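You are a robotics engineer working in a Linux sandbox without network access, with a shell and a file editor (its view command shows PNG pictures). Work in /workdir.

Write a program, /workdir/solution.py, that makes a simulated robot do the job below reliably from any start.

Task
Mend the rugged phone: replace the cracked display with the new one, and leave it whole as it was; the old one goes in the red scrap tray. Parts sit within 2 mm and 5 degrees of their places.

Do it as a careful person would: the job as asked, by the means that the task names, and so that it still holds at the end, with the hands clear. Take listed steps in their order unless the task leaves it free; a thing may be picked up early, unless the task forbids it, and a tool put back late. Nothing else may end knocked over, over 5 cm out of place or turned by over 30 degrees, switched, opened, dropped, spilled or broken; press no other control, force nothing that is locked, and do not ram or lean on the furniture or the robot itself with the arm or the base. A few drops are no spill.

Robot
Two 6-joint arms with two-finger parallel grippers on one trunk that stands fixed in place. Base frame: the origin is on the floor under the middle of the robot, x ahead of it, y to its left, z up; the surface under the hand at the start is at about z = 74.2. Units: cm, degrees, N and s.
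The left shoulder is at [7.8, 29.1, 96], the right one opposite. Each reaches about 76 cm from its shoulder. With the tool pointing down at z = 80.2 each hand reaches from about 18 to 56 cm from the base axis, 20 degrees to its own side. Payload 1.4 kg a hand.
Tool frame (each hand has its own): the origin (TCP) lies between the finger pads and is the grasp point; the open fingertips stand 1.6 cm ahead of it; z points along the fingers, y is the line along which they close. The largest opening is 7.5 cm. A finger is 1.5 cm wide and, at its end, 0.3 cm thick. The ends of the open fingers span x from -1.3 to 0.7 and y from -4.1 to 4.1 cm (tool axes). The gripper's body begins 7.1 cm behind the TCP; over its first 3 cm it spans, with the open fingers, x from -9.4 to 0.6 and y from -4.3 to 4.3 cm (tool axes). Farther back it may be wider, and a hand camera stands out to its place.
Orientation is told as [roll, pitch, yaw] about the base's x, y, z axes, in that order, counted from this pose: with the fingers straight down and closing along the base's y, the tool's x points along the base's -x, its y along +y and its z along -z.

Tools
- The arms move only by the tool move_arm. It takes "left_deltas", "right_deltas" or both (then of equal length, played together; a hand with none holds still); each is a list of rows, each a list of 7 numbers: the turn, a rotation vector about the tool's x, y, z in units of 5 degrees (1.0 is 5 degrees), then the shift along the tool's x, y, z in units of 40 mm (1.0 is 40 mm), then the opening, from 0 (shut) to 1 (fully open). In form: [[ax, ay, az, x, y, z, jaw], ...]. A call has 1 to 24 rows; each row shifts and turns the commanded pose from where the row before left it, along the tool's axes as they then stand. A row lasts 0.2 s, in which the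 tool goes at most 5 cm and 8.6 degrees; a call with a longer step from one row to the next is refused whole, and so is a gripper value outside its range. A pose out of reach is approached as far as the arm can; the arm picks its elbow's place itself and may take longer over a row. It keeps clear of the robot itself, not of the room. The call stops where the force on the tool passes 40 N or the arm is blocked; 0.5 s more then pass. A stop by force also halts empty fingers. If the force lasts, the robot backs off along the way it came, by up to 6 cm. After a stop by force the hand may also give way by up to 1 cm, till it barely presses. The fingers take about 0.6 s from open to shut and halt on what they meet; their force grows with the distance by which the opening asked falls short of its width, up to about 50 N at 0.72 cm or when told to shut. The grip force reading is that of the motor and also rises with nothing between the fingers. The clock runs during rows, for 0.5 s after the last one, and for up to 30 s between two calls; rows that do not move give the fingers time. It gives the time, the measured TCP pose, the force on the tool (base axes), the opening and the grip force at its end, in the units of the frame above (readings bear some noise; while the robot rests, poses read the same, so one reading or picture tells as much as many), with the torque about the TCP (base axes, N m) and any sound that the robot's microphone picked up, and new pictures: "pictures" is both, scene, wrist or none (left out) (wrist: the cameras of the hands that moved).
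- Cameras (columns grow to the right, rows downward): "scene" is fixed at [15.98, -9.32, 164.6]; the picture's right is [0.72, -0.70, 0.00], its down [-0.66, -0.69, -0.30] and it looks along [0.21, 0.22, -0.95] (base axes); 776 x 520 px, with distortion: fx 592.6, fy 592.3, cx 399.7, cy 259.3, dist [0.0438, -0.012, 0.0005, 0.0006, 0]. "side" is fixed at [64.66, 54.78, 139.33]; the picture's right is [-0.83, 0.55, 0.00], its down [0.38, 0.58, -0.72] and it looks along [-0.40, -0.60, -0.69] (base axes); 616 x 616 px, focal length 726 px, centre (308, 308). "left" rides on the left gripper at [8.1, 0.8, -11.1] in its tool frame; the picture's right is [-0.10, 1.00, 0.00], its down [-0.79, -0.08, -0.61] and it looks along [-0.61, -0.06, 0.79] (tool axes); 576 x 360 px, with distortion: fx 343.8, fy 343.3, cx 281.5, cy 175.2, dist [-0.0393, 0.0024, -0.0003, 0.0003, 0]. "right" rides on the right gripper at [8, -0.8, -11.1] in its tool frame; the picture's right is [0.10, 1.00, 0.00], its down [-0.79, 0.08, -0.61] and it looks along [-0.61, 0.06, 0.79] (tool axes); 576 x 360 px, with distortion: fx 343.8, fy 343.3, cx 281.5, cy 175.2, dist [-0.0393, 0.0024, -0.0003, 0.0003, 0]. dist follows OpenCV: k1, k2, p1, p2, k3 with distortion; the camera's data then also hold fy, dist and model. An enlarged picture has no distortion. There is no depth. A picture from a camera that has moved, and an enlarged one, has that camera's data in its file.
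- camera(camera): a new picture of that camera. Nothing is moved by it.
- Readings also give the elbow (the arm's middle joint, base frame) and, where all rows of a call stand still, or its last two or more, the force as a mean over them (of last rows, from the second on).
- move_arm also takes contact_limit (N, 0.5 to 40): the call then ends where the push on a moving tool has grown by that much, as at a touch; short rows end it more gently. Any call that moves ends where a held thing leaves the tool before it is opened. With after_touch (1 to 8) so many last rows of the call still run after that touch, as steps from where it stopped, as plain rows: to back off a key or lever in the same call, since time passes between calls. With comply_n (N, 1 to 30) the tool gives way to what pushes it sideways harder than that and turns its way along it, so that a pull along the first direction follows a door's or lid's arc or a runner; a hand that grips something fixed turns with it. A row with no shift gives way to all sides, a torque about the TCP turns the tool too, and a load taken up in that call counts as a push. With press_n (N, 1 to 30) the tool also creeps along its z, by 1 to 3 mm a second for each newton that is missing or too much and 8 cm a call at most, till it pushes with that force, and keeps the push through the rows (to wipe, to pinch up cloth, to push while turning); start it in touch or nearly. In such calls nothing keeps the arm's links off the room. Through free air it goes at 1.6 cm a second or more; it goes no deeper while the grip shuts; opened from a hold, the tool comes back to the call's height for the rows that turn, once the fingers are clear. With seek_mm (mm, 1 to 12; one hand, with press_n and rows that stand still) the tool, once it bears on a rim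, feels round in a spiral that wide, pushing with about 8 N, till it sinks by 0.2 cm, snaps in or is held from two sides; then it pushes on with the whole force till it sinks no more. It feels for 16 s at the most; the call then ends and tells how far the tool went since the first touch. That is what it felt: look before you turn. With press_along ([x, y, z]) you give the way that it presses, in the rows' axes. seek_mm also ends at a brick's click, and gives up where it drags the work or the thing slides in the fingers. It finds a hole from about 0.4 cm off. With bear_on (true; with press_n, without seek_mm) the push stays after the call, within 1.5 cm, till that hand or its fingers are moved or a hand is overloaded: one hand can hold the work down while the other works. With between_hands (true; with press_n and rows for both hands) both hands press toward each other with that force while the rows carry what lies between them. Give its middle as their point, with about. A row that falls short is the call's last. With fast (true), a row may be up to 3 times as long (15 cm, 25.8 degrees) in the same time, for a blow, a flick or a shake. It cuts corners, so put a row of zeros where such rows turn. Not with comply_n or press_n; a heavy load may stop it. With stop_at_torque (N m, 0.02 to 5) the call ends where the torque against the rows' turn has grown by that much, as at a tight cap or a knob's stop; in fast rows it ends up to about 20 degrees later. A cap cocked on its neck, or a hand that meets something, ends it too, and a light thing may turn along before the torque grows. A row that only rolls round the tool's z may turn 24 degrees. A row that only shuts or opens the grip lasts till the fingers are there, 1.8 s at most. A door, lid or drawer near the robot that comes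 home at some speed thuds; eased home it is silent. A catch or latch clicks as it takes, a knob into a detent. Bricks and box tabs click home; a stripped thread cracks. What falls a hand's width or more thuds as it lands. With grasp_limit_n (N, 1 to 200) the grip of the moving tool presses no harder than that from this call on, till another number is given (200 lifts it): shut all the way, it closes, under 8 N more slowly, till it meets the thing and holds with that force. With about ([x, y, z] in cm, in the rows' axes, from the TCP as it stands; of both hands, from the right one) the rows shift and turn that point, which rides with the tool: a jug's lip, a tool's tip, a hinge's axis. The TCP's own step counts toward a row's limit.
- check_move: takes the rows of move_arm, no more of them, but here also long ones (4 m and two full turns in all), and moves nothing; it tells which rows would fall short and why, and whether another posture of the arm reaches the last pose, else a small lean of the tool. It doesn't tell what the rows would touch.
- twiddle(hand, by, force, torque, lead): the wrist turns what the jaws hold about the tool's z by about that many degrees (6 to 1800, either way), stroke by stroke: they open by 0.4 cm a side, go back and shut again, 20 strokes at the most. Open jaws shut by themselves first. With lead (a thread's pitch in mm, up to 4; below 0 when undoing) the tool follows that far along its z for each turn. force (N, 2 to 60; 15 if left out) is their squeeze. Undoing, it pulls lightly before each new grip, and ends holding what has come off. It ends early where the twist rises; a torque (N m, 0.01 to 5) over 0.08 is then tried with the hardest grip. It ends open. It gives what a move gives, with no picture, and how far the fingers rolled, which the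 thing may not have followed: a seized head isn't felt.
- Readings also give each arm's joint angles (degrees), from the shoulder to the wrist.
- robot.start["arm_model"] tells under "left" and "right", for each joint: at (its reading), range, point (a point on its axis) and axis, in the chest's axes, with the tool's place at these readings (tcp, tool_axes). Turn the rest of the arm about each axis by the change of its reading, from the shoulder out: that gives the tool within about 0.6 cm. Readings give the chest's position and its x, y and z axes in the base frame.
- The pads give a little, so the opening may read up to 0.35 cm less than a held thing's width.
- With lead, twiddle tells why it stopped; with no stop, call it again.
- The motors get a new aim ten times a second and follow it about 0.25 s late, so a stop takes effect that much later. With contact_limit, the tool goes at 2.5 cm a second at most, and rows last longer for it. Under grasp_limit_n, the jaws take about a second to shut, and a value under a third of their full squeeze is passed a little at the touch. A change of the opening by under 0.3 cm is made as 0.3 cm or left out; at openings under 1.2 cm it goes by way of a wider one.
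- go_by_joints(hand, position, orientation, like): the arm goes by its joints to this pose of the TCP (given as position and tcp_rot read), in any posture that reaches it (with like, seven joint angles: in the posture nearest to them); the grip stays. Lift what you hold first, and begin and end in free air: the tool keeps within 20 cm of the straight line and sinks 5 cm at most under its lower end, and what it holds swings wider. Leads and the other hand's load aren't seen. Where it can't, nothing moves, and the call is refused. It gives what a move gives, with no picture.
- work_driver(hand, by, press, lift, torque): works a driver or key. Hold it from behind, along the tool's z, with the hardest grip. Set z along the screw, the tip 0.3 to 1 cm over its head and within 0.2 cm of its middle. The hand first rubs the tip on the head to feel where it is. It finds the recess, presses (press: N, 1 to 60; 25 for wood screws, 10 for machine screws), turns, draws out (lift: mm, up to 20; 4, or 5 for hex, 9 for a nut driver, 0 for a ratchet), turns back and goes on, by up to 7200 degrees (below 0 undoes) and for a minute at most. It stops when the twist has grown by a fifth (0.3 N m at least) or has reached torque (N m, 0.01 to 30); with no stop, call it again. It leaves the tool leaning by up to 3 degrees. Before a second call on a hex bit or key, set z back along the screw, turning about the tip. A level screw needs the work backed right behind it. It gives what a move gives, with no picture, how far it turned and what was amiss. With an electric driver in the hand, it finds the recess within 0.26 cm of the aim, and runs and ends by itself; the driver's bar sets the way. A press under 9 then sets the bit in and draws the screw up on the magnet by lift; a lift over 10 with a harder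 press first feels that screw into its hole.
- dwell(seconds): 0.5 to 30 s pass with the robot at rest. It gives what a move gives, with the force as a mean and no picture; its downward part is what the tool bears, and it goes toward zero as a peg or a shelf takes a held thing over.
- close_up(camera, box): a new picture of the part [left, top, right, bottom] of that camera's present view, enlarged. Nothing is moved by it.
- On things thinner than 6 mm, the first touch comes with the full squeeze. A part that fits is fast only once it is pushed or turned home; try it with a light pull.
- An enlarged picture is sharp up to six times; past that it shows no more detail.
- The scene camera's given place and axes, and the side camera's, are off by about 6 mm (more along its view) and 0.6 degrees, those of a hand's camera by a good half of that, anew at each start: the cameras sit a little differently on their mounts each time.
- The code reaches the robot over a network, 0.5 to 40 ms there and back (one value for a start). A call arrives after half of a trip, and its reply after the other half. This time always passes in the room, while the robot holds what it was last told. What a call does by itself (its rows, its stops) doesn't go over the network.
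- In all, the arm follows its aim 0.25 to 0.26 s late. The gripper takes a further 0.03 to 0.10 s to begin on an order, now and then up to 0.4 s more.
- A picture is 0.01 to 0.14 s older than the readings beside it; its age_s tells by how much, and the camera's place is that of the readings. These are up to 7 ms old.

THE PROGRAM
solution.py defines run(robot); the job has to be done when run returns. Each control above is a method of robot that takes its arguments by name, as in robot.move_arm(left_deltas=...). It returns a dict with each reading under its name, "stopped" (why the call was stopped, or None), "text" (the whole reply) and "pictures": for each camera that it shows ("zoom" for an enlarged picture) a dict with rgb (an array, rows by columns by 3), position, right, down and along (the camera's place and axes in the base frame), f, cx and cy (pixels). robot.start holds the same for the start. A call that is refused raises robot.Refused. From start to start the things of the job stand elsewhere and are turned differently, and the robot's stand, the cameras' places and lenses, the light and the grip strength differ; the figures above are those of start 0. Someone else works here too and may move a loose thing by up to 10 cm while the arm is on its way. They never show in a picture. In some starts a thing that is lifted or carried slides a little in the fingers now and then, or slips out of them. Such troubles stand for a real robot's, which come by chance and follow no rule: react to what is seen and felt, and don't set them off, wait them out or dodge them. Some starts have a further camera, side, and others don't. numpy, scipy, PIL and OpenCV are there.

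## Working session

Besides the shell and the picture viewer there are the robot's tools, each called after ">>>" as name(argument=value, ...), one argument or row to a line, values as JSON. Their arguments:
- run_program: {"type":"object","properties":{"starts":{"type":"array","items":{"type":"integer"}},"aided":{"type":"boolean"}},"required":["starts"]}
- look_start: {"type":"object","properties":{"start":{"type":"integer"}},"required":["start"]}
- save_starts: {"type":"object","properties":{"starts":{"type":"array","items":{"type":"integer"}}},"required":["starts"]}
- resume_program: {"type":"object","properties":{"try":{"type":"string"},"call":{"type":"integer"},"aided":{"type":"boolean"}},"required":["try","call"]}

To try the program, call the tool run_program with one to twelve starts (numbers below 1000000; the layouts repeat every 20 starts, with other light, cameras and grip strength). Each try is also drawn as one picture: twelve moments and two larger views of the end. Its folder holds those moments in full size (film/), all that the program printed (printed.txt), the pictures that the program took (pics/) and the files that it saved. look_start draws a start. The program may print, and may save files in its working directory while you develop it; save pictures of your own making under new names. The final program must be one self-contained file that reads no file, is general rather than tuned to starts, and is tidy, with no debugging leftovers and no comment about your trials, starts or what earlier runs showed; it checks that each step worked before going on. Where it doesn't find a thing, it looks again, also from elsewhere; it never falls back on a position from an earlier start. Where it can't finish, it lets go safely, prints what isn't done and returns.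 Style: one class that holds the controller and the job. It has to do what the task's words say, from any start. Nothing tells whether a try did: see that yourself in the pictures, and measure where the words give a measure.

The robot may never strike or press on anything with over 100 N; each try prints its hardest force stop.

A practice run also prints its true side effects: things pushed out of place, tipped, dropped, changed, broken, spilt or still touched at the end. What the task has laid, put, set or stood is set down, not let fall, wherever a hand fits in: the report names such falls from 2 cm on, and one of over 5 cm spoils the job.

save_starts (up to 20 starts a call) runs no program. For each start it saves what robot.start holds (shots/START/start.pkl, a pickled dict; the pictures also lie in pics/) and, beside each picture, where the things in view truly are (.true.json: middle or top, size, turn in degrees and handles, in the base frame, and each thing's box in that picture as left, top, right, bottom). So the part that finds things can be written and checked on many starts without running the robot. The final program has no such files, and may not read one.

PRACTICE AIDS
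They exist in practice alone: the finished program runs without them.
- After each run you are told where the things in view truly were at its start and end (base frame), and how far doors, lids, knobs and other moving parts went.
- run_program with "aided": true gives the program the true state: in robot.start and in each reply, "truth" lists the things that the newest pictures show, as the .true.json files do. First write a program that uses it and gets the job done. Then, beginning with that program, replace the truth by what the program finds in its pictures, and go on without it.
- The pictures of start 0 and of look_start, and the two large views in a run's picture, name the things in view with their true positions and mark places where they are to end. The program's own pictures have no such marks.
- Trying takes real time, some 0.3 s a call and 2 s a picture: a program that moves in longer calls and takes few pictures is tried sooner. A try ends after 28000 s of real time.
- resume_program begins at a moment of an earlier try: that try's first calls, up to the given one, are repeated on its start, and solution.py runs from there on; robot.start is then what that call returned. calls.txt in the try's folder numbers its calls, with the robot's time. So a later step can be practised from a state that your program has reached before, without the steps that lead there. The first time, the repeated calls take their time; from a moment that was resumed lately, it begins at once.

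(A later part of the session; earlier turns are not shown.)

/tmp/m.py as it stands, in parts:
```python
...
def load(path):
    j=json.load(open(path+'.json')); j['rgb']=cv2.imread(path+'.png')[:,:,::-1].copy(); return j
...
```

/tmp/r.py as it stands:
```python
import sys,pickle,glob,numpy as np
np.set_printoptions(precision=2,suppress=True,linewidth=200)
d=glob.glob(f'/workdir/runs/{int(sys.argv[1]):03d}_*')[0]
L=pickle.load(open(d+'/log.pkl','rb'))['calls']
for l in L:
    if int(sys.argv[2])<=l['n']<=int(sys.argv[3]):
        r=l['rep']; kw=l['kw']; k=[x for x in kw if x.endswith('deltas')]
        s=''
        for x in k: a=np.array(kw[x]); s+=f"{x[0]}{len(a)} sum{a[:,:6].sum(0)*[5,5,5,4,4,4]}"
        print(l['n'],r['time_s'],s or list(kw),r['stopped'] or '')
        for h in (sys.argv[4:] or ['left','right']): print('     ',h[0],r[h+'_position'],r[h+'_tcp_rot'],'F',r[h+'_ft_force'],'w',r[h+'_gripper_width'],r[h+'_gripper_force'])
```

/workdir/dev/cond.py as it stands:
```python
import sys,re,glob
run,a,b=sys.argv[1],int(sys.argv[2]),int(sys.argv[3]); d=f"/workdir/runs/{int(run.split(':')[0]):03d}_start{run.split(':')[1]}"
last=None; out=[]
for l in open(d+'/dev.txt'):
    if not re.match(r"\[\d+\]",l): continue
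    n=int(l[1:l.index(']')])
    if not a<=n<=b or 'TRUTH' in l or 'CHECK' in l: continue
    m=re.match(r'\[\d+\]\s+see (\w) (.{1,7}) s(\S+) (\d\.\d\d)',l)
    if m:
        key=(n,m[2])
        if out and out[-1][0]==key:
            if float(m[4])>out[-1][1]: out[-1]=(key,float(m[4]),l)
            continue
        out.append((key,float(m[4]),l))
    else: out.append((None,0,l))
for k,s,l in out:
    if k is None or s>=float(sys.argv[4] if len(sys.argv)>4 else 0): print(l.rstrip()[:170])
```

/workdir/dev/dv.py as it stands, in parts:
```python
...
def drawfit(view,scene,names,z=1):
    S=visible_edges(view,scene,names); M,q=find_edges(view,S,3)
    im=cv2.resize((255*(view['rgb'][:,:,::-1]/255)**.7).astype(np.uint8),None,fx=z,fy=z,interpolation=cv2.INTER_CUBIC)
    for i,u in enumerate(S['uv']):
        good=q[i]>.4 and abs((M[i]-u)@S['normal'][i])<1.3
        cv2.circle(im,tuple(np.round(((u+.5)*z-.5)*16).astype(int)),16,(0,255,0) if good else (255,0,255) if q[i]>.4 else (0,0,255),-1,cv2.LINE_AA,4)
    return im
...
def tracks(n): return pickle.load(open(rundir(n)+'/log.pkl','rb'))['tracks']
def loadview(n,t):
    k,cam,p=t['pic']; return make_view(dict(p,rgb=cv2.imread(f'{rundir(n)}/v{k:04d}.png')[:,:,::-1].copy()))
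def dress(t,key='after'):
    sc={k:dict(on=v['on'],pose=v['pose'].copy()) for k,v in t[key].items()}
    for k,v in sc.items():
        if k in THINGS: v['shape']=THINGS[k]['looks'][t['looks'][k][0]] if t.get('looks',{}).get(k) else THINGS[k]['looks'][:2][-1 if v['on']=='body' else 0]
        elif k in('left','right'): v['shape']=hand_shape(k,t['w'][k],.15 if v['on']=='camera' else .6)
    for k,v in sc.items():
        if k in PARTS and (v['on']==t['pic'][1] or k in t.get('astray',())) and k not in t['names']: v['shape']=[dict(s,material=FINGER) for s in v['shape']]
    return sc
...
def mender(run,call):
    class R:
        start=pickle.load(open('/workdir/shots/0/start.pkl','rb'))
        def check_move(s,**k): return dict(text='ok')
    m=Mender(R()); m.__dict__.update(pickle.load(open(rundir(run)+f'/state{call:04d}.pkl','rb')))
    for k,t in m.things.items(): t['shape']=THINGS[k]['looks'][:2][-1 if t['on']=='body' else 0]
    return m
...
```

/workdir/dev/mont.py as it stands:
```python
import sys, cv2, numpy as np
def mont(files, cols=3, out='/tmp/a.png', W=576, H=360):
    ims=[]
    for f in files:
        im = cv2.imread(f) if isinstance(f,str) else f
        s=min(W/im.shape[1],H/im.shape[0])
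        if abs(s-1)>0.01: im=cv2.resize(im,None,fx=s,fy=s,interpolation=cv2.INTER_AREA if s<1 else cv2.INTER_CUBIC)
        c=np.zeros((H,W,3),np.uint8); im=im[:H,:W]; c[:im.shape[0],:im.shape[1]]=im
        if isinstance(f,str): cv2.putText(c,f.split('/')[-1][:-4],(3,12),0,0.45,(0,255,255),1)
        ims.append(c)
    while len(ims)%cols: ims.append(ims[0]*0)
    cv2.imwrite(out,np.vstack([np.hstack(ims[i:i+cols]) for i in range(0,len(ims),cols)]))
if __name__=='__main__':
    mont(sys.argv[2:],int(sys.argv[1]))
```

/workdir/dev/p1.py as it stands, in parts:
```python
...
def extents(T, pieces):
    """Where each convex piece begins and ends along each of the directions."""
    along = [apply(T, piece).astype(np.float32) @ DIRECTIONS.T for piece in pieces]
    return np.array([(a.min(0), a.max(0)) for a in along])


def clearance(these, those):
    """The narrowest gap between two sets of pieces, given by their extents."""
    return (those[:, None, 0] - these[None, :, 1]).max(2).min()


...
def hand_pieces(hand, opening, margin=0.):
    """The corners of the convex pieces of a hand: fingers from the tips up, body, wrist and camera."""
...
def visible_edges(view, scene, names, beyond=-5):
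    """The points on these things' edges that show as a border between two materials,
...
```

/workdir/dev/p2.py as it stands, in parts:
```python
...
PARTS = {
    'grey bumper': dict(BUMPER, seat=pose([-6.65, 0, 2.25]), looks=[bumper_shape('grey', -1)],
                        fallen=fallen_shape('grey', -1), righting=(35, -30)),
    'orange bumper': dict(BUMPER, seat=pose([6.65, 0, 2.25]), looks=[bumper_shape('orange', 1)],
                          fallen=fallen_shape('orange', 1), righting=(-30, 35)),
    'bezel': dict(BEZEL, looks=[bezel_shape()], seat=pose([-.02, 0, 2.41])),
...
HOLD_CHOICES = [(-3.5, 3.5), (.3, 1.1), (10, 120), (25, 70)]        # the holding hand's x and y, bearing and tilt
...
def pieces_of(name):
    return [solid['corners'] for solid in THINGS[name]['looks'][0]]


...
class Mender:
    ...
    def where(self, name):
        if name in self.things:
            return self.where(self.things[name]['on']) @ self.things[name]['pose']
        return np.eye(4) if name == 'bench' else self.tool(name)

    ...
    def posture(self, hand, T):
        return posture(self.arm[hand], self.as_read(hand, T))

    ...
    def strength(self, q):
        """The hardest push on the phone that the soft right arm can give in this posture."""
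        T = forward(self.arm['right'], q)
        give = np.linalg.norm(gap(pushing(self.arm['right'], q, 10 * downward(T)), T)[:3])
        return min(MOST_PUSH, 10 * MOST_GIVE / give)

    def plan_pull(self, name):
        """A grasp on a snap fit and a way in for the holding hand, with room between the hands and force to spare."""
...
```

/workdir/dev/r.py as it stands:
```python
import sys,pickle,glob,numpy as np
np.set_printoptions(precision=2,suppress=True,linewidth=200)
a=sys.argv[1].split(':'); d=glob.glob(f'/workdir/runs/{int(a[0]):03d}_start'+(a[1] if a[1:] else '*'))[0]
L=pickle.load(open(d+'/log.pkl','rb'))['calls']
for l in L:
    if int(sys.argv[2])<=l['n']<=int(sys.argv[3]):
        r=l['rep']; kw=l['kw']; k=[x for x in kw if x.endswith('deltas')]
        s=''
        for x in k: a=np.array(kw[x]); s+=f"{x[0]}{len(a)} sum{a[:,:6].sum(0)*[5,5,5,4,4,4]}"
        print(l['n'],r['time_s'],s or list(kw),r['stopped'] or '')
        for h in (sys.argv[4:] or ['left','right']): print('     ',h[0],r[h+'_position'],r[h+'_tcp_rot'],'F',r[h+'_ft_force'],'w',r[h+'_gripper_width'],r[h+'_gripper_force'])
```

```bash
cd /workdir; awk -F'[][]' '$2>=23 && $2<=33 || $2>=139 && $2<=151' runs/083_start192/dev.txt | cut -c1-230; cat > /tmp/q2.py <<'E'
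import sys; sys.path.insert(0,'/workdir/dev')
import dv
from dv import *
run,call=sys.argv[1],int(sys.argv[2])
for top in (70,62,56):
  for pa in ((6,),(-6,)):
    m=mender(run,call); m.attempt=0
    dv.HOLD_CHOICES[3]=(25,top); PARTS['bezel']['pull_at']=pa
    import scipy.optimize as so
    res=[]
    def de(*a,**k):
        r=so.differential_evolution(*a,**k); res.append((round(-r.fun,2),r.x.round(1))); return r
    dv.differential_evolution=de
    try:
        g,w=m.plan_pull('bezel'); q=m.posture('right',w[2])
        print(top,pa,'S',round(m.strength(q),1),q.round(),'clear',round(float(clearance(extents(w[2],hand_pieces('right',0)),extents(m.where('bezel'),pieces_of('bezel')))),2),sorted(res,key=lambda r:-r[0])[:2])
    except RuntimeError as e: print(top,pa,e,res)
E
python3 /tmp/q2.py 83:192 139; ls runs/076_start172/state*
```

```text
[23]    see l fixture s5 0.98 slack[-0.38  0.86  0.06 -1.94  0.53  3.57]
[23] ===== keep_room t=34
[29] CHECK right hand would fall short: row 2, 3, 4 (row 2: joint 4 at its end (1 is at the shoulder); short by 24.0 cm and 73.0 degrees; no clear posture reaches the last pose from here; it does with the tool t
[33]   plan_pull bezel at -6.5 lean 31 hold -0.3 strength 10.7 q [31. 77. 61. -8. 35. 64.] apart 3.4
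[33] ===== remove grey bumper t=34
[139]    see l orange  s1.3 1.00 orang[ 0.16 -0.06 -0.08 -0.01 -0.03 -0.03]
[139]   lay orange bumper [33.   13.   74.2   0.23] -> [32.94 13.09 74.12  0.01]
[139] ===== remove bezel t=270
[147] CHECK right hand would fall short: row 2, 3, 4 (row 2: joint 4 at its end (1 is at the shoulder); short by 21.6 cm and 54.0 degrees; no clear posture reaches the last pose from here; it does with the tool t
[151] CHECK right hand would fall short: row 2, 3, 4 (row 2: joint 4 at its end (1 is at the shoulder); short by 25.9 cm and 63.0 degrees; no clear posture reaches the last pose from here; it does with the tool t
[151]   plan_pull bezel at -6.5 lean 31 hold -0.7 strength 10.8 q [31. 77. 59. -5. 34. 65.] apart 3.4
70 (6,) S 7.8 [ 45.  57.  85.  -9. 100.  99.] clear 0.54 [(np.float64(5.39), array([ 11.8,   1.9,   0.4,  30.3,  47.3, -85.5])), (np.float64(5.12), array([ 12.1,   1.2,   0.3,  36.3,  55. , -75.3]))]
70 (-6,) S 10.3 [31. 80. 56. -8. 36. 70.] clear -0.63 [(np.float64(5.14), array([ 30.4,   0. ,   0.9,  91. ,  69. , -99.1])), (np.float64(4.52), array([ 30.5,  -0.7,   1. ,  91. ,  66.7, -92.8]))]
62 (6,) S 7.8 [ 45.  57.  87. -10.  99.  96.] clear 0.56 [(np.float64(5.34), array([ 12.7,   1.5,   0.4,  31.5,  47.8, -83.9])), (np.float64(5.29), array([ 11.5,   1.3,   0.4,  32.8,  44.4, -87.9]))]
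62 (-6,) S 10.0 [33. 75. 52. 13. 49. 55.] clear 0.35 [(np.float64(4.01), array([ 30.9,   0.8,   0.7,  85.1,  54.7, -88.2])), (np.float64(3.99), array([ 30.6,   0.6,   0.6,  86.2,  53.5, -88.7]))]
56 (6,) S 7.8 [ 45.  57.  86. -10.  99.  98.] clear 0.53 [(np.float64(5.36), array([ 12. ,   1.5,   0.3,  31.5,  47.2, -85.3])), (np.float64(5.34), array([ 11.8,   2.1,   0.3,  29. ,  49.2, -83.4]))]
56 (-6,) S 10.1 [33. 77. 47. 17. 47. 53.] clear 0.4 [(np.float64(4.09), array([ 31. ,   0.3,   1. ,  88.4,  54.9, -89.6])), (np.float64(4.04), array([ 30.9,   0.3,   0.4,  88.5,  52.3, -89.4]))]
runs/076_start172/state0000.pkl
runs/076_start172/state0006.pkl
runs/076_start172/state0010.pkl
runs/076_start172/state0016.pkl
runs/076_start172/state0023.pkl
runs/076_start172/state0037.pkl
runs/076_start172/state0088.pkl
runs/076_start172/state0137.pkl
runs/076_start172/state0201.pkl
runs/076_start172/state0225.pkl
runs/076_start172/state0258.pkl
runs/076_start172/state0284.pkl
runs/076_start172/state0380.pkl
runs/076_start172/state0418.pkl
runs/076_start172/state0453.pkl
runs/076_start172/state0500.pkl
runs/076_start172/state0539.pkl
runs/076_start172/state0577.pkl
```

```bash
cd /workdir; python3 dev/cond.py 83:191 248 312 | cut -c1-190; ls runs/083_start191/v02[5-9]*.png; python3 dev/r.py 83:191 275 289 r | cut -c1-150
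```

```text
[248]    see l near br s1.3 1.00 near [ 0.03 -0.01 -0.09 -0.01  0.01  0.07]
[248]   lay near bracket [30.6  20.2  74.2   0.29] -> [30.31 20.3  74.11  0.46]
[248] ===== remove far bracket t=419
[253]    see l fixture s2 0.92 slack[-0.01 -0.2   0.09  0.01 -0.16  0.27] far b[-0.02 -0.03  0.08  0.   -0.08 -0.09]
[253]    see l far bra s0 0.97
[255]    see l fixture s0.6 0.91 slack[0.04 0.01 0.03 0.08 0.16 0.07] far b[-0.   -0.   -0.01  0.01 -0.1   0.04]
[255]    see l far bra s0 0.97
[258]    see l fixture s0 0.89 slack[ 0.05  0.03  0.02  0.04 -0.02 -0.03] far b[ 0.02 -0.01 -0.02 -0.   -0.11  0.1 ]
[258]    see l far bra s0 0.96
[263]   grasp far bracket w=4.3 lean 10 held [ 0.01  0.    0.05 -0.13 -0.07  0.  ]
[275]    see l far bra s1.3 0.99 far b[ 0.16 -0.08  0.04 -0.01 -0.03  0.02]
[275]   lay far bracket [34.2  32.2  74.2   0.29] -> [34.   32.09 74.24  0.5 ]
[275] ===== scrap cracked display t=449
[281]    see r fixture s5 0.93 slack[ 0.11  0.89 -0.32 -2.18 -0.    5.89]
[286]    see r fixture s2 0.86 slack[-0.04  0.01 -0.12 -0.08  0.1   0.09] crack[ 0.05  0.04  0.   -0.    0.    0.06]
[286]    see r cracked s0 0.53
[288]    see r fixture s0.6 0.79 slack[ 0.05  0.01  0.13  0.07  0.15 -0.05] crack[ 0.01  0.    0.   -0.   -0.    0.03]
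[288]    see r cracked s1.2 0.62 crack[-0.14  0.08  0.16 -0.56 -0.08 -0.6 ]
[288]   lose cracked display [43.11  9.31 76.64  0.69]
[288] TROUBLE in expect the cracked display was not where it had been
[295]    see s cracked s1.5 0.77 crack[ 0.26  0.3  -0.18  2.54  3.41  1.53]
[295]   seek cracked display [42.88  9.01 77.16  1.46] tilt [2.58 3.37]
[300]    see r fixture s2 0.94 slack[ 0.17  0.92 -0.28 -2.29 -0.23  5.74]
[300]    see r cracked s2 0.88 crack[ 0.44 -0.13  0.13 -2.59 -1.04 -0.92]
[302]    see r fixture s0.6 0.89 slack[ 0.02  0.02  0.01 -0.01  0.39  0.01]
[302]    see r cracked s0.6 0.84 crack[-0.05  0.14 -0.03 -0.25  0.37 -0.47]
[309]    see r fixture s0 0.89 slack[-0.1   0.02 -0.1  -0.06 -0.08  0.05]
[309]    see r cracked s0 0.83 crack[ 0.09  0.05 -0.1  -0.18 -0.27 -0.08]
[311]   grip w=3.91
runs/083_start191/v0253.png
runs/083_start191/v0255.png
runs/083_start191/v0258.png
runs/083_start191/v0268.png
runs/083_start191/v0275.png
runs/083_start191/v0281.png
runs/083_start191/v0286.png
runs/083_start191/v0288.png
runs/083_start191/v0294.png
runs/083_start191/v0295.png
276 450.3 l2 sum[ 0.77 -0.63 -0.21 -0.42 -0.44 -0.64] Traceback (most recent call last):
  File "/workdir/dev/r.py", line 11, in <module>
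    for h in (sys.argv[4:] or ['left','right']): print('     ',h[0],r[h+'_position'],r[h+'_tcp_rot'],'F',r[h+'_ft_force'],'w',r[h+'_gripper_width'],r[h+'_gripper_force'])
                                                                    ~^^^^^^^^^^^^^^^
KeyError: 'r_position'
```

```bash
cd /workdir; rm -f /tmp/a.png; python3 dev/dv.py 83:191 1 3 253 258 281 286 288 300 302 309 363
```

```text
(no output)
```

View /tmp/a.png

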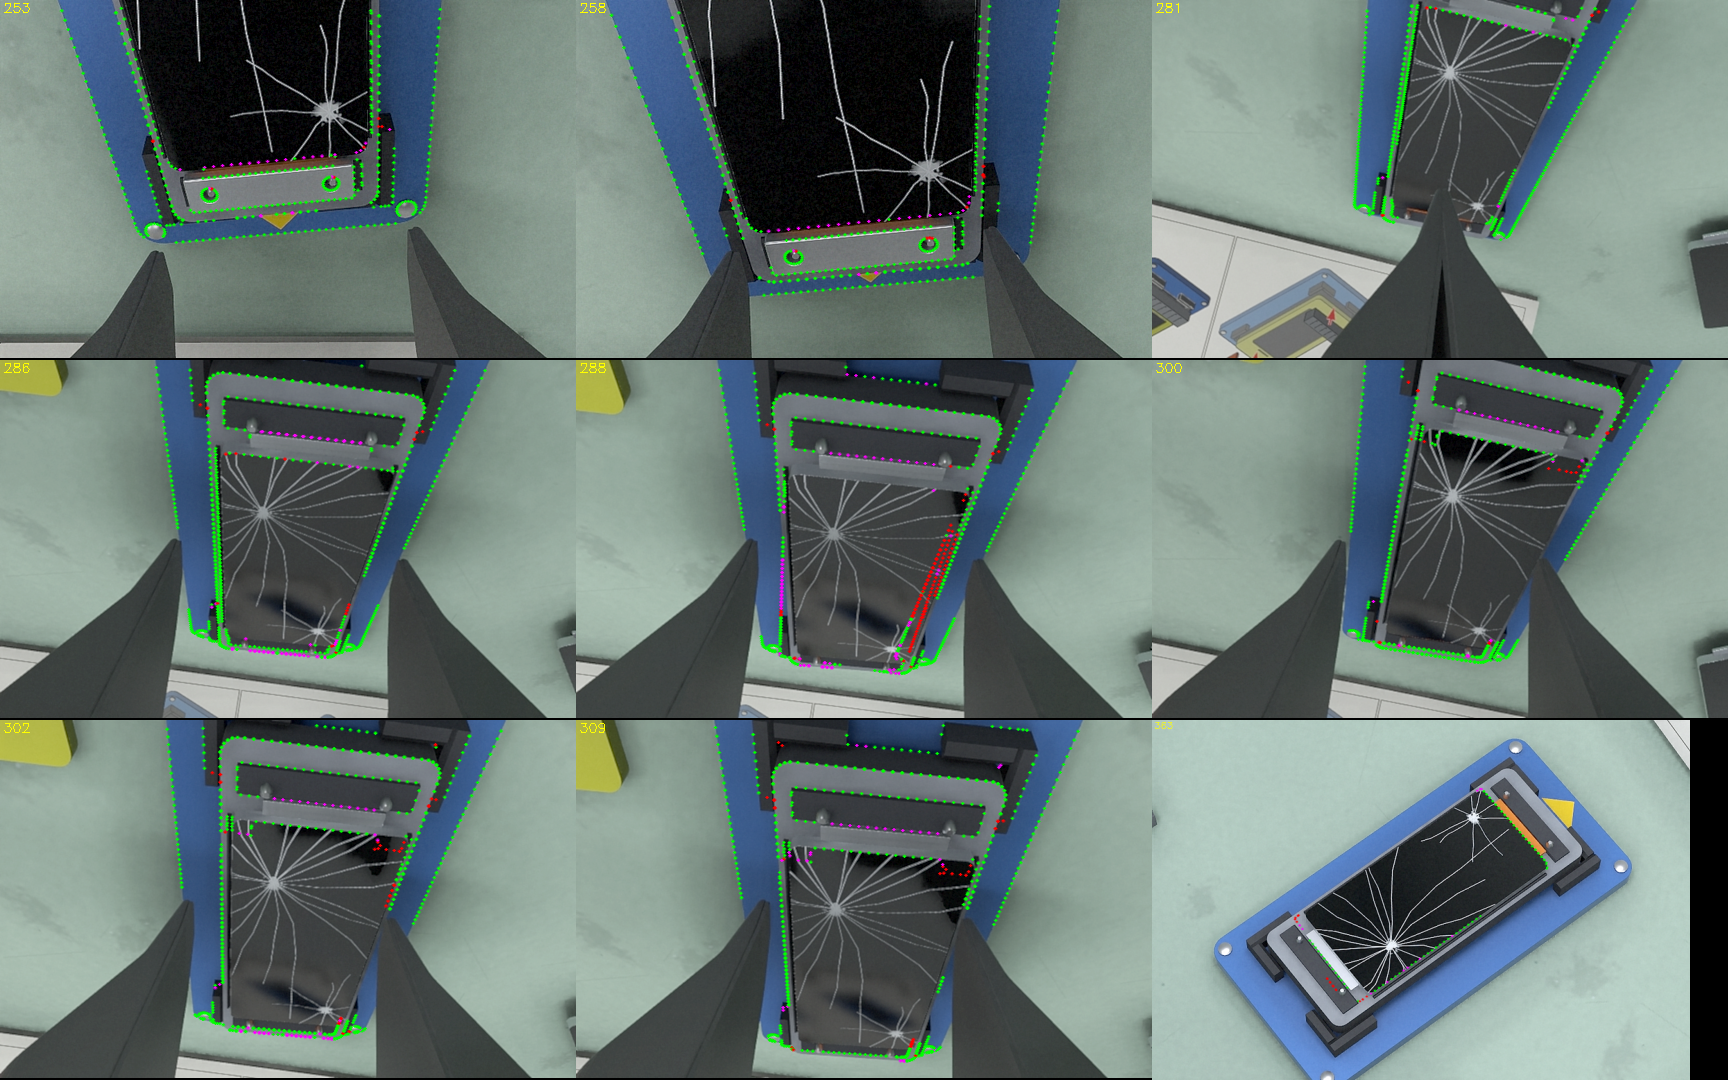

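```bash
cd /workdir; cat > /tmp/q3.py <<'E'
import sys; sys.path.insert(0,'/workdir/dev')
from dv import *
import glob,collections
S=collections.defaultdict(list)
for d in sorted(glob.glob('/workdir/runs/07[2568]_*')+glob.glob('/workdir/runs/083_*')):
    try: T=pickle.load(open(d+'/log.pkl','rb'))['tracks']
    except Exception: continue
    by=collections.defaultdict(list)
    for t in T:
        n=t['names'][0]
        if len(t['names'])==1 and n in PARTS and t['before'][n]['on']=='body' and t['search']==0 and t['spreads'][n][0]<.001:
            by[(n,t['pic'][1],t['pic'][0])].append(t['r'])
    for (n,h,c),r in by.items(): S[n,h].append((round(max(r),2),d[14:],c))
for k,v in S.items():
    v.sort(); print(k,len(v),'median',v[len(v)//2][0],[(float(a),b,c) for a,b,c in v[:9]])
E
python3 /tmp/q3.py
```

```text
('grey bumper', 'left') 238 median 0.94 [(0.53, '078_start184', 652), (0.57, '072_start153', 617), (0.58, '075_start169', 757), (0.62, '075_start162', 596), (0.62, '078_start190', 761), (0.63, '076_start172', 61), (0.64, '072_start150', 58), (0.64, '072_start153', 64), (0.64, '078_start181', 55)]
('orange bumper', 'left') 254 median 1.0 [(0.33, '083_start199', 537), (0.4, '075_start159', 559), (0.42, '075_start167', 107), (0.51, '078_start187', 498), (0.57, '075_start162', 553), (0.63, '083_start193', 694), (0.64, '078_start209', 841), (0.67, '078_start190', 722), (0.69, '075_start167', 509)]
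('bezel', 'left') 341 median 0.98 [(0.83, '072_start157', 153), (0.84, '076_start172', 170), (0.88, '076_start171', 148), (0.88, '083_start191', 159), (0.89, '072_start151', 149), (0.9, '072_start147', 163), (0.91, '078_start184', 555), (0.91, '083_start197', 162), (0.92, '072_start152', 174)]
('near bracket', 'left') 257 median 0.94 [(0.2, '076_start170', 506), (0.71, '083_start192', 429), (0.75, '076_start177', 216), (0.76, '078_start181', 221), (0.8, '072_start156', 220), (0.8, '078_start182', 199), (0.81, '076_start173', 218), (0.81, '078_start182', 205), (0.82, '076_start172', 211)]
('far bracket', 'left') 264 median 0.91 [(0.06, '072_start150', 249), (0.55, '072_start157', 299), (0.65, '072_start157', 290), (0.65, '072_start157', 292), (0.68, '072_start150', 247), (0.72, '076_start175', 234), (0.72, '078_start209', 243), (0.73, '076_start176', 273), (0.73, '083_start194', 239)]
('cracked display', 'right') 159 median 0.76 [(0.36, '076_start174', 272), (0.36, '076_start174', 293), (0.39, '083_start191', 288), (0.4, '083_start196', 267), (0.42, '076_start174', 261), (0.43, '083_start203', 264), (0.45, '083_start194', 278), (0.46, '076_start174', 289), (0.46, '076_start174', 300)]
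('new display', 'left') 120 median 0.97 [(0.46, '075_start159', 378), (0.46, '075_start167', 340), (0.46, '083_start199', 323), (0.53, '078_start190', 382), (0.54, '072_start147', 332), (0.54, '072_start152', 369), (0.54, '075_start147', 334), (0.54, '076_start170', 336), (0.54, '076_start172', 380)]
('cracked display', 'left') 43 median 0.84 [(0.33, '072_start152', 314), (0.42, '083_start192', 480), (0.43, '083_start192', 476), (0.47, '076_start172', 263), (0.53, '076_start172', 269), (0.54, '083_start192', 474), (0.6, '072_start152', 307), (0.62, '072_start148', 264), (0.64, '072_start154', 259)]
```

```bash
cd /workdir; cat > /tmp/q4.py <<'E'
import sys; sys.path.insert(0,'/workdir/dev')
from dv import *
cases=[('76:174',272),('83:191',288),('83:196',267),('83:203',264),('83:194',278),('72:152',314),('83:192',480),('76:172',263),('83:199',323)]
ims=[]
for n,c in cases:
    ts=[t for t in tracks(n) if t['pic'][0]==c and len(t['names'])==1 and t['search']==0]
    print(n,c,[(round(t['r'],2),t['looks'][t['names'][0]]) for t in ts])
    t=max(ts,key=lambda t:t['r']); im=drawfit(loadview(n,t),dress(t),t['names'],1); cv2.putText(im,f'{n} {c}',(3,12),0,.45,(0,255,255),1); ims.append(im)
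mont(ims,3,W=576,H=360)
E
rm -f /tmp/a.png; python3 /tmp/q4.py
```

```text
76:174 272 [(np.float64(0.36), [1]), (np.float64(0.36), [0]), (np.float64(0.22), [2])]
83:191 288 [(np.float64(0.39), [1]), (np.float64(0.39), [0]), (np.float64(0.26), [2])]
83:196 267 [(np.float64(0.4), [1]), (np.float64(0.4), [0]), (np.float64(0.1), [2])]
83:203 264 [(np.float64(0.43), [1])]
83:194 278 [(np.float64(0.45), [1])]
72:152 314 [(np.float64(0.33), [1]), (np.float64(0.33), [0]), (np.float64(0.28), [2])]
83:192 480 [(np.float64(0.42), [1])]
76:172 263 [(np.float64(0.47), [1])]
83:199 323 [(np.float64(0.46), [1])]
```

View /tmp/a.png

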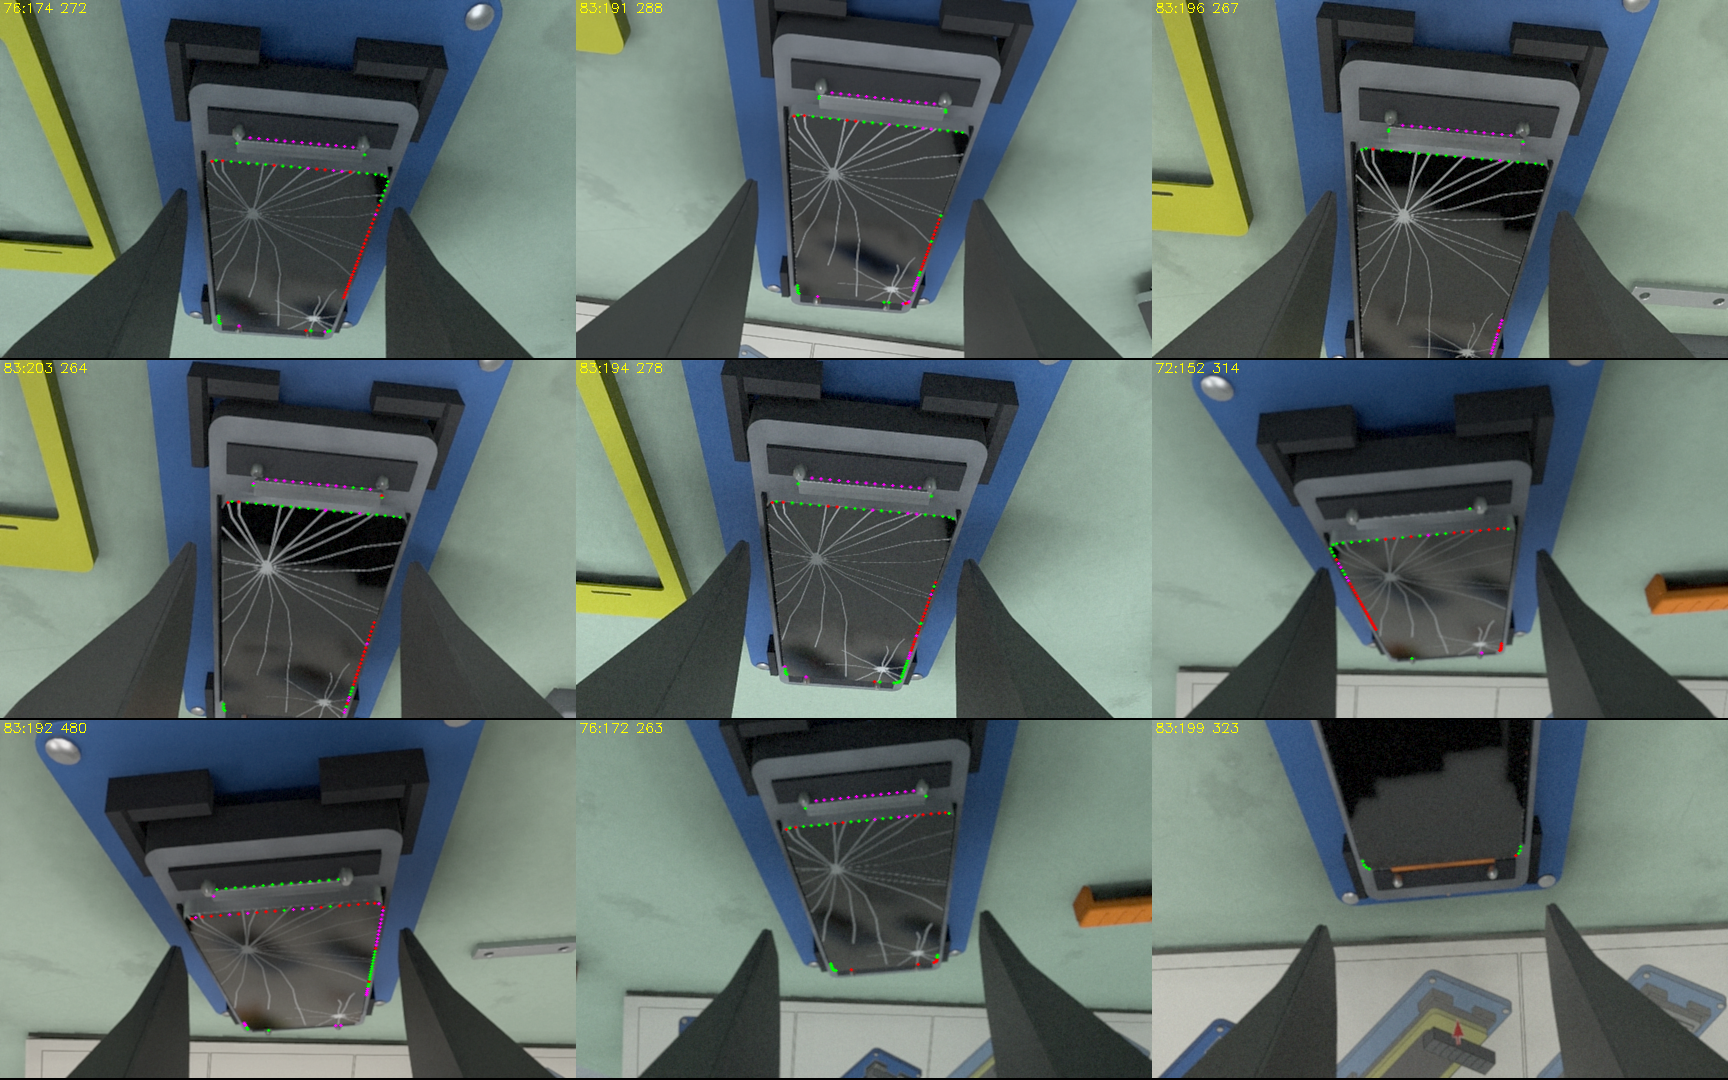

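```bash
cd /workdir; python3 dev/cond.py 72:150 236 275 | cut -c1-170; python3 dev/cond.py 76:174 250 330 | cut -c1-170;  python3 dev/cond.py 72:152 300 330 | cut -c1-170; for d in runs/0{61,64,68,72,75,76,78,83}_*; do grep -A8 "not where it had been" $d/dev.txt | grep -E "seek" | head -2 | sed "s|^|$d |" | cut -c1-120; done
```

```text
[242]    see l near br s1.3 1.00 near [ 0.06  0.   -0.06  0.   -0.01  0.03]
[242]   lay near bracket [30.6 16.6 74.2 -0.3] -> [30.46 16.72 74.14 -0.17]
[242] =====  far bracket t=350
[247]    see l fixture s2 0.82 slack[-0.16  0.07  0.33 -0.   -0.03  0.16] far b[ 0.09 -0.   -0.25 -0.03  0.14  0.38]
[247]    see l far bra s0 0.68
[249]    see l fixture s0.6 0.69 slack[ 0.05  0.1  -0.04 -0.03 -0.25 -0.27] far b[-0.12  0.01 -0.13  0.01  0.   -0.13]
[249]    see l far bra s1.2 0.55 far b[ 0.16 -0.17  0.2   0.18 -3.41 -0.03]
[249]   lose far bracket [49.32  5.34 76.75  0.12]
[249] TROUBLE in expect the far bracket was not where it had been
[256]    see s far bra s1.5 0.46 far b[ 0.29  0.15  0.19 -0.2  -2.83 -3.36]
[257]    see s far bra s1.5 0.37 far b[ 0.17 -0.33 -0.34  0.24 -0.41 -0.01]
[258]    see s far bra s1.5 0.41 far b[ 0.24  0.42 -0.03 -0.53 -0.32  3.61]
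[259]    see s far bra s1.5 0.17 far b[ 0.44 -0.01 -0.02  0.25  0.1  -0.24]
[260]    see s far bra s1.5 0.41 far b[0.17 0.79 0.2  1.06 0.87 0.31]
[264]    see l far bra s1.5 0.45 far b[-0.43  0.1  -0.84 -3.11  1.39 -0.2 ]
[265]    see l far bra s1.5 0.45 far b[-0.21  1.36  0.56 -1.47  0.01 -0.61]
[266]    see l far bra s1.5 0.14 far b[-0.39  0.04 -0.39  0.49  0.25  0.7 ]
[267]    see l far bra s1.5 0.39 far b[-0.27 -0.26 -0.69 -2.58  2.25 -0.7 ]
[268]    see l far bra s1.5 0.67 far b[ 0.01 -0.71 -0.04 -0.05  0.53 -0.44]
[272]    see l fixture s2 0.84 slack[-0.15  0.    0.06 -0.1   0.6   0.02]
[272]    see l far bra s2 0.84 far b[-0.21  0.09 -0.05 -1.67 -0.01  0.39]
[272]   inspect far bracket 0.84 [48.03  4.78 76.71  0.09]
[272]   seek far bracket [48.03  4.78 76.71  0.09] tilt [-1.71  0.53]
[250]    see l far bra s1.3 1.00 far b[ 0.14  0.09  0.13  0.02 -0.01 -0.82]
[250]   lay far bracket [40.2  35.8  74.2  -0.51] -> [40.17 35.88 74.33 -1.24]
[250] ===== scrap cracked display t=362
[256]    see r fixture s5 0.89 slack[ 0.33  1.2  -0.53 -2.39 -0.59 -0.86]
[261]    see r fixture s2 0.80 slack[ 0.16  0.02 -0.06 -0.08 -0.01  0.07] crack[ 0.05  0.05  0.    0.   -0.    0.05]
[261]    see r cracked s0 0.42
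[263]    see r fixture s0.6 0.80 slack[ 0.02 -0.04  0.01  0.05 -0.01  0.05] crack[ 0.01 -0.    0.   -0.   -0.   -0.12]
[263]    see r cracked s0 0.47
[272]    see r fixture s0 0.89 slack[-0.11  0.06 -0.09 -0.11 -0.18  0.13] crack[ 0.01 -0.    0.   -0.    0.    0.02]
[272]    see r cracked s1.2 0.66 crack[ 0.07  0.02  0.16  0.29 -1.48  0.33]
[272]   lose cracked display [43.25  9.22 76.64 -0.58]
[272] TROUBLE in expect the cracked display was not where it had been
[279]    see s cracked s1.5 0.87 crack[ 0.31  0.54 -0.45 -1.93 -3.87 -1.09]
[279]   seek cracked display [43.08  9.47 77.02 -1.13] tilt [-1.91 -3.33]
[282]    see r fixture s5 0.75 slack[ 0.27  1.19 -0.62 -2.56 -0.35 -0.57]
[287]    see r fixture s2 0.87 slack[-0.02 -0.08 -0.15  0.   -0.36  0.22] crack[-0.21 -0.13 -0.    0.    0.   -0.1 ]
[287]    see r cracked s0 0.61
[289]    see r fixture s0.6 0.82 slack[ 0.25  0.1   0.07  0.17  0.12 -0.25] crack[-0.06 -0.07 -0.    0.   -0.   -0.62]
[289]    see r cracked s0 0.46
[293]    see r fixture s0 0.82 slack[-0.04  0.03 -0.09 -0.1   0.02  0.02] crack[-0.04 -0.05 -0.    0.   -0.   -0.49]
[293]    see r cracked s1.2 0.78 crack[-0.56  0.01  0.02  0.58  0.52  0.5 ]
[297]   grip w=3.86
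[300]    see r fixture s0 0.79 slack[-0.15 -0.1   0.09 -0.13 -0.01  0.34] crack[-0.01 -0.   -0.   -0.    0.    0.16]
[300]    see r cracked s0 0.46
[302]   grasp cracked display w=4.9 lean 22 held [ 0.26 -0.    0.11  1.14 -0.56  0.  ]
[303] STOPPED stopped in row 4 (right hand): the held thing left the tool; the commanded pose is now the measured one
[305] TROUBLE in command stopped in row 4 (right hand): the held thing left the tool; the commanded pose is now the measured one
[305]   lose cracked display [42.39  9.53 76.75 -1.96]
[312]    see s cracked s1.5 0.89 crack[ 0.28  0.1  -0.29 -1.03 -2.85 -0.75]
[312]   seek cracked display [43.16  9.07 76.89 -0.76] tilt [-1.02 -2.3 ]
[315]    see r fixture s5 0.84 slack[ 0.2   0.84 -0.49 -4.29  0.97 -0.57]
[320]    see r fixture s2 0.79 slack[ 0.    0.09 -0.21  0.56 -1.49  0.25] crack[ 0.07 -0.03  0.    0.   -0.01  0.06]
[320]    see r cracked s0 0.60
[322]    see r fixture s0.6 0.84 slack[ 0.32  0.13  0.1   0.37  0.03 -0.38] crack[-0.02  0.01  0.   -0.   -0.    0.02]
[322]    see r cracked s0 0.53
[327]    see r fixture s0 0.79 slack[-0.06 -0.02  0.02 -0.22  0.24  0.07] crack[-0.01 -0.   -0.   -0.    0.01 -0.08]
[327]    see r cracked s0 0.70
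[329]   grasp cracked display w=4.9 lean 18 held [ 0.01 -0.   -0.15 -0.21  0.49 -0.  ]
[301]    see l far bra s1.3 0.98 far b[ 0.17 -0.08  0.12  0.02 -0.09  0.24]
[301]   lay far bracket [33.6   9.4  74.2  -0.23] -> [33.66  9.48 74.32  0.1 ]
[301] ===== scrap cracked display t=444
[307]    see l fixture s2 0.88 slack[-0.05  0.07  0.11 -0.08 -0.12 -0.31] crack[ 0.06  0.01  0.   -0.    0.    0.11]
[307]    see l cracked s0 0.60
[309]    see l fixture s0.6 0.87 slack[ 0.04  0.02  0.03 -0.03  0.13  0.06] crack[ 0.   -0.    0.   -0.    0.    0.04]
[309]    see l cracked s0 0.72
[314]    see l fixture s0 0.85 slack[-0.07 -0.13 -0.05  0.2  -0.23  0.13] crack[ 0.02  0.01  0.   -0.    0.    0.21]
[314]    see l cracked s1.2 0.77 crack[ 0.06  0.21  0.09  0.42 -0.38 -0.41]
[317]   grasp cracked display w=4.9 lean 30 held [ 0.04  0.    0.06 -0.28 -0.62  0.  ]
[321]    see l tray s2.5 0.94 tray[ 0.42 -0.16  0.33 -0.59 -0.45  0.06]
[330]    see l cracked s1.3 0.84 crack[ 0.05 -0.1   0.31 -0.45 -0.24 -0.28]
[330]   lay cracked display [48.18 -8.43 74.93 -0.46] -> [48.24 -8.64 75.24 -0.87]
[330] =====  new display t=480
runs/061_start104 [530]   seek bezel [46.59 33.55 74.29 -8.53] tilt [-0.13 -0.68]
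runs/061_start107 [471]   seek orange bumper [55.67 24.56 74.31 -3.62] tilt [1.7  0.98]
runs/061_start110 [343]   seek far bracket [ 44.54  -6.82  74.23 -21.98] tilt [0.35 1.89]
runs/061_start119 [874]   seek orange bumper [47.16 23.97 74.27  0.77] tilt [0.95 0.96]
runs/061_start119 [919]   seek orange bumper [47.19 23.81 74.27 -1.93] tilt [1.03 0.99]
runs/064_start131 [533]   seek grey bumper [41.22 18.8  74.28 13.52] tilt [-1.4   0.21]
runs/072_start147 [971]   seek orange bumper [35.05 16.26 74.27  2.32] tilt [ 5.7  -0.88]
runs/072_start147 [988]   seek orange bumper [35.16 16.2  74.56  0.13] tilt [-0.15  6.97]
runs/072_start158 [433]   seek near bracket [21.08 -2.49 73.85 16.54] tilt [-1.74  5.09]
runs/076_start171 [516]   seek grey bumper [42.97 21.28 74.11  7.61] tilt [-0.61  1.55]
runs/076_start173 [379]   seek far bracket [39.78 30.63 74.12  2.68] tilt [ 1.15 -0.35]
runs/076_start174 [279]   seek cracked display [43.08  9.47 77.02 -1.13] tilt [-1.91 -3.33]
runs/076_start179 [505]   seek orange bumper [ 42.06 -11.11  74.22  -0.15] tilt [-1.06 -0.5 ]
runs/076_start179 [586]   seek grey bumper [ 31.03 -16.66  74.28  -2.84] tilt [0.95 1.35]
runs/076_start189 [600]   seek far bracket [41.43 -0.1  74.34  0.25] tilt [-1.41  0.07]
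runs/076_start189 [702]   seek near bracket [35.38 -0.27 74.11  0.41] tilt [-1.25  0.46]
runs/076_start198 [489]   seek near bracket [ 31.15  -4.28  74.13 -19.53] tilt [0.41 0.01]
runs/078_start180 [424]   seek bezel [31.8  41.91 73.94  0.43] tilt [-4.    1.26]
runs/078_start183 [786]   seek orange bumper [40.35 43.22 74.06  9.52] tilt [-1.8   1.34]
runs/078_start185 [349]   seek far bracket [34.26 24.62 74.11 -3.33] tilt [0.13 0.09]
runs/078_start186 [382]   seek near bracket [22.3  -1.28 73.88  5.74] tilt [-0.19  0.74]
runs/078_start209 [548]   seek far bracket [ 25.96  34.58  74.29 -67.93] tilt [ 5.39 -0.98]
runs/083_start201 [528]   seek orange bumper [41.05 19.46 73.74  2.52] tilt [1.07 1.57]
```

```bash
cd /workdir; for f in $(grep -l "new display does not sit" runs/0[678]*/dev.txt); do echo $f; grep -B9 "new display does not sit" $f | cut -c1-170; done; cat > /tmp/q5.py <<'E'
import sys; sys.path.insert(0,'/workdir/dev')
from dv import *
import glob
for d in sorted(glob.glob('/workdir/runs/07[568]_*')+glob.glob('/workdir/runs/083_*')):
    n=f"{int(d[14:17])}:{d.split('start')[1]}"
    for t in tracks(n):
        if t['names']==['new display'] and t['before']['new display']['on']=='body' and t['search']==0 and t['r']<.75:
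            v=loadview(n,t); S=visible_edges(v,dress(t),t['names']); print(n,'L',int(n.split(':')[1])%20,t['pic'][0],round(t['r'],2),len(S['uv']))
E
python3 /tmp/q5.py
```

```text
runs/061_start102/dev.txt
[325]   align new display [0.08 0.  ] -> [ 0.18 -0.05]
[326]   lower new display [ 0.09  0.01 -0.08 -0.15 -0.3   0.28]
[327]    see l fixture s0 0.97 slack[-0.05 -0.02  0.1   0.21 -0.11 -0.08]
[327]    see l new dis s0 1.00
[327]   sits new display True [ 0.04  0.04  0.03  0.06 -0.19  0.2 ] [0.] TRUE [43.0, -0.4, 76.9] [76.6, 77.1] t0
[331]    see l fixture s0.8 0.92 slack[-0.01  0.   -0.27  0.08 -0.05  0.02] new d[ 0.06  0.   -0.    0.   -0.    0.01]
[331]    see l new dis s0 0.92
[331]   sits new display False [ 0.06  0.   -0.    0.   -0.    0.01] [] TRUE [43.0, -0.5, 76.8] [76.6, 77.1] t0
[331]   sits new display False [ 0.06  0.   -0.    0.   -0.    0.01] [] TRUE [43.0, -0.5, 76.8] [76.6, 77.1] t0
[331] TROUBLE in check_seat the new display does not sit in its seat
runs/061_start105/dev.txt
[345]   align new display [0.08 0.  ] -> [ 0.17 -0.05]
[346]   lower new display [ 0.08  0.01 -0.01 -0.09  0.18  0.16]
[347]    see l fixture s0 0.97 slack[-0.02  0.    0.03 -0.02  0.18 -0.17]
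[347]    see l new dis s0 1.00
[347]   sits new display True [ 0.05  0.01  0.01 -0.11  0.01 -0.01] [0.] TRUE [38.1, 9.6, 76.8] [76.6, 77.1] t0
[351]    see l fixture s0.8 0.97 slack[-0.01 -0.   -0.06  0.07  0.    0.03] new d[ 0.06  0.01 -0.    0.   -0.    0.03]
[351]    see l new dis s0 0.91
[351]   sits new display False [ 0.06  0.01 -0.    0.   -0.    0.03] [] TRUE [38.1, 9.6, 76.8] [76.6, 77.1] t0
[351]   sits new display False [ 0.06  0.01 -0.    0.   -0.    0.03] [] TRUE [38.1, 9.6, 76.8] [76.6, 77.1] t0
[351] TROUBLE in check_seat the new display does not sit in its seat
runs/061_start110/dev.txt
[315]   align new display [0.08 0.  ] -> [ 0.05 -0.01]
[316]   lower new display [-0.02  0.04 -0.09  0.27  0.05 -0.12]
[317]    see l fixture s0 0.97 slack[ 0.06  0.05  0.13 -0.13  0.3  -0.  ]
[317]    see l new dis s0 1.00
[317]   sits new display True [ 0.03 -0.02  0.03  0.14 -0.25 -0.07] [0.] TRUE [43.0, 4.4, 76.8] [76.6, 77.1] t0
[321]    see l fixture s0.8 0.94 slack[-0.05 -0.04 -0.15  0.04 -0.27  0.01] new d[ 0.05 -0.02 -0.    0.   -0.   -0.09]
[321]    see l new dis s0 1.00
[321]   sits new display False [ 0.05 -0.01 -0.    0.   -0.   -0.09] [] TRUE [43.0, 4.4, 76.8] [76.6, 77.1] t0
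[321]   sits new display False [ 0.05 -0.01 -0.    0.   -0.   -0.09] [] TRUE [43.0, 4.4, 76.8] [76.6, 77.1] t0
[321] TROUBLE in check_seat the new display does not sit in its seat
runs/061_start119/dev.txt
[312]   align new display [0.08 0.  ] -> [0.08 0.01]
[313]   lower new display [ 0.06  0.03 -0.04 -0.04  0.3   0.27]
[314]    see l fixture s0 0.98 slack[-0.    0.03  0.09  0.02 -0.02  0.04]
[314]    see l new dis s0 0.95
[314]   sits new display True [ 0.04  0.01  0.04 -0.02  0.31  0.29] [0.] TRUE [43.0, -0.4, 76.9] [76.6, 77.1] t0
[318]    see l fixture s0.8 0.93 slack[-0.05 -0.03 -0.13  0.06 -0.07  0.07] new d[ 0.06  0.01 -0.    0.    0.    0.02]
[318]    see l new dis s0 1.00
[318]   sits new display False [ 0.06  0.01 -0.    0.    0.    0.02] [] TRUE [43.0, -0.4, 76.8] [76.6, 77.1] t0
[318]   sits new display False [ 0.06  0.01 -0.    0.    0.    0.02] [] TRUE [43.0, -0.4, 76.8] [76.6, 77.1] t0
[318] TROUBLE in check_seat the new display does not sit in its seat
75:147 L 7 334 0.54 8
75:159 L 19 378 0.46 8
75:161 L 1 321 0.59 9
75:162 L 2 328 0.59 9
75:164 L 4 334 0.74 46
75:167 L 7 340 0.46 8
76:170 L 10 336 0.54 8
76:172 L 12 380 0.54 8
76:174 L 14 379 0.74 46
76:176 L 16 381 0.74 46
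76:179 L 19 323 0.54 8
76:189 L 9 582 0.74 46
78:180 L 0 329 0.74 46
78:181 L 1 345 0.54 8
78:182 L 2 340 0.54 8
78:183 L 3 536 0.73 45
78:187 L 7 335 0.54 8
78:190 L 10 382 0.53 9
83:192 L 12 545 0.54 8
83:193 L 13 371 0.74 46
83:197 L 17 348 0.72 44
83:199 L 19 323 0.46 8
83:201 L 1 389 0.59 9
83:202 L 2 331 0.54 8
```

```bash
cd /workdir; python3 dev/cond.py 83:199 520 538 | cut -c1-170; python3 dev/cond.py 75:159 552 560 | cut -c1-170; python3 dev/cond.py 75:167 100 112 | cut -c1-170; cat > /tmp/q6.py <<'E'
import sys; sys.path.insert(0,'/workdir/dev')
from dv import *
cases=[('83:199',537),('75:159',559),('75:167',107),('78:187',498),('78:184',652),('75:169',757)]
ims=[]
for n,c in cases:
    ts=[t for t in tracks(n) if t['pic'][0]==c and len(t['names'])==1 and t['search']==0]
    t=max(ts,key=lambda t:t['r']); im=drawfit(loadview(n,t),dress(t),t['names'],1); cv2.putText(im,f'{n} {c}',(3,12),0,.45,(0,255,255),1); ims.append(im)
mont(ims,3,W=576,H=360)
E
rm -f /tmp/a.png; python3 /tmp/q6.py
```

```text
[526]    see l fixture s0 0.75 slack[-0.03 -0.02 -0.    0.18  0.19 -0.01]
[526]    see l orange  s0 0.79
[526]   align orange bumper (np.float64(0.35), 0) -> [0.33 0.02]
[527]   lower orange bumper [ 0.23  0.1   0.45  0.74 -0.13  0.08]
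[532] HEARD snap
[533]   press orange bumper True [ 0.14 -0.06 -0.18 -0.08 -0.99  0.06]
[537]    see l fixture s0.8 0.68 slack[ 0.06 -0.18  0.02  0.29 -0.08  0.09]
[537]    see l orange  s1.2 0.94 orang[ 0.17  0.02 -0.   -0.17 -0.87  0.8 ]
[537]   sits orange bumper True [ 0.17  0.02 -0.   -0.17 -0.87  0.8 ] []
[537] =====  grey bumper t=667
[554] HEARD snap
[555]   press orange bumper True [-0.14  0.05  0.01  0.18 -0.4  -0.12]
[559]    see l fixture s0.8 0.74 slack[ 0.12 -0.1  -0.19 -0.17 -0.27  0.34]
[559]    see l orange  s1.2 0.95 orang[ 0.15  0.03 -0.   -0.33 -0.57  0.59]
[559]   sits orange bumper True [ 0.15  0.03 -0.   -0.33 -0.57  0.59] []
[559] =====  grey bumper t=634
[101]    see l fixture s0.6 0.86 slack[-0.03  0.17  0.06 -0.11  0.41 -0.17]
[101]    see l orange  s0 1.00
[107]    see l fixture s0 0.73 slack[-0.05 -0.05 -0.2   0.12 -0.39 -0.07]
[107]    see l orange  s0 0.42
```

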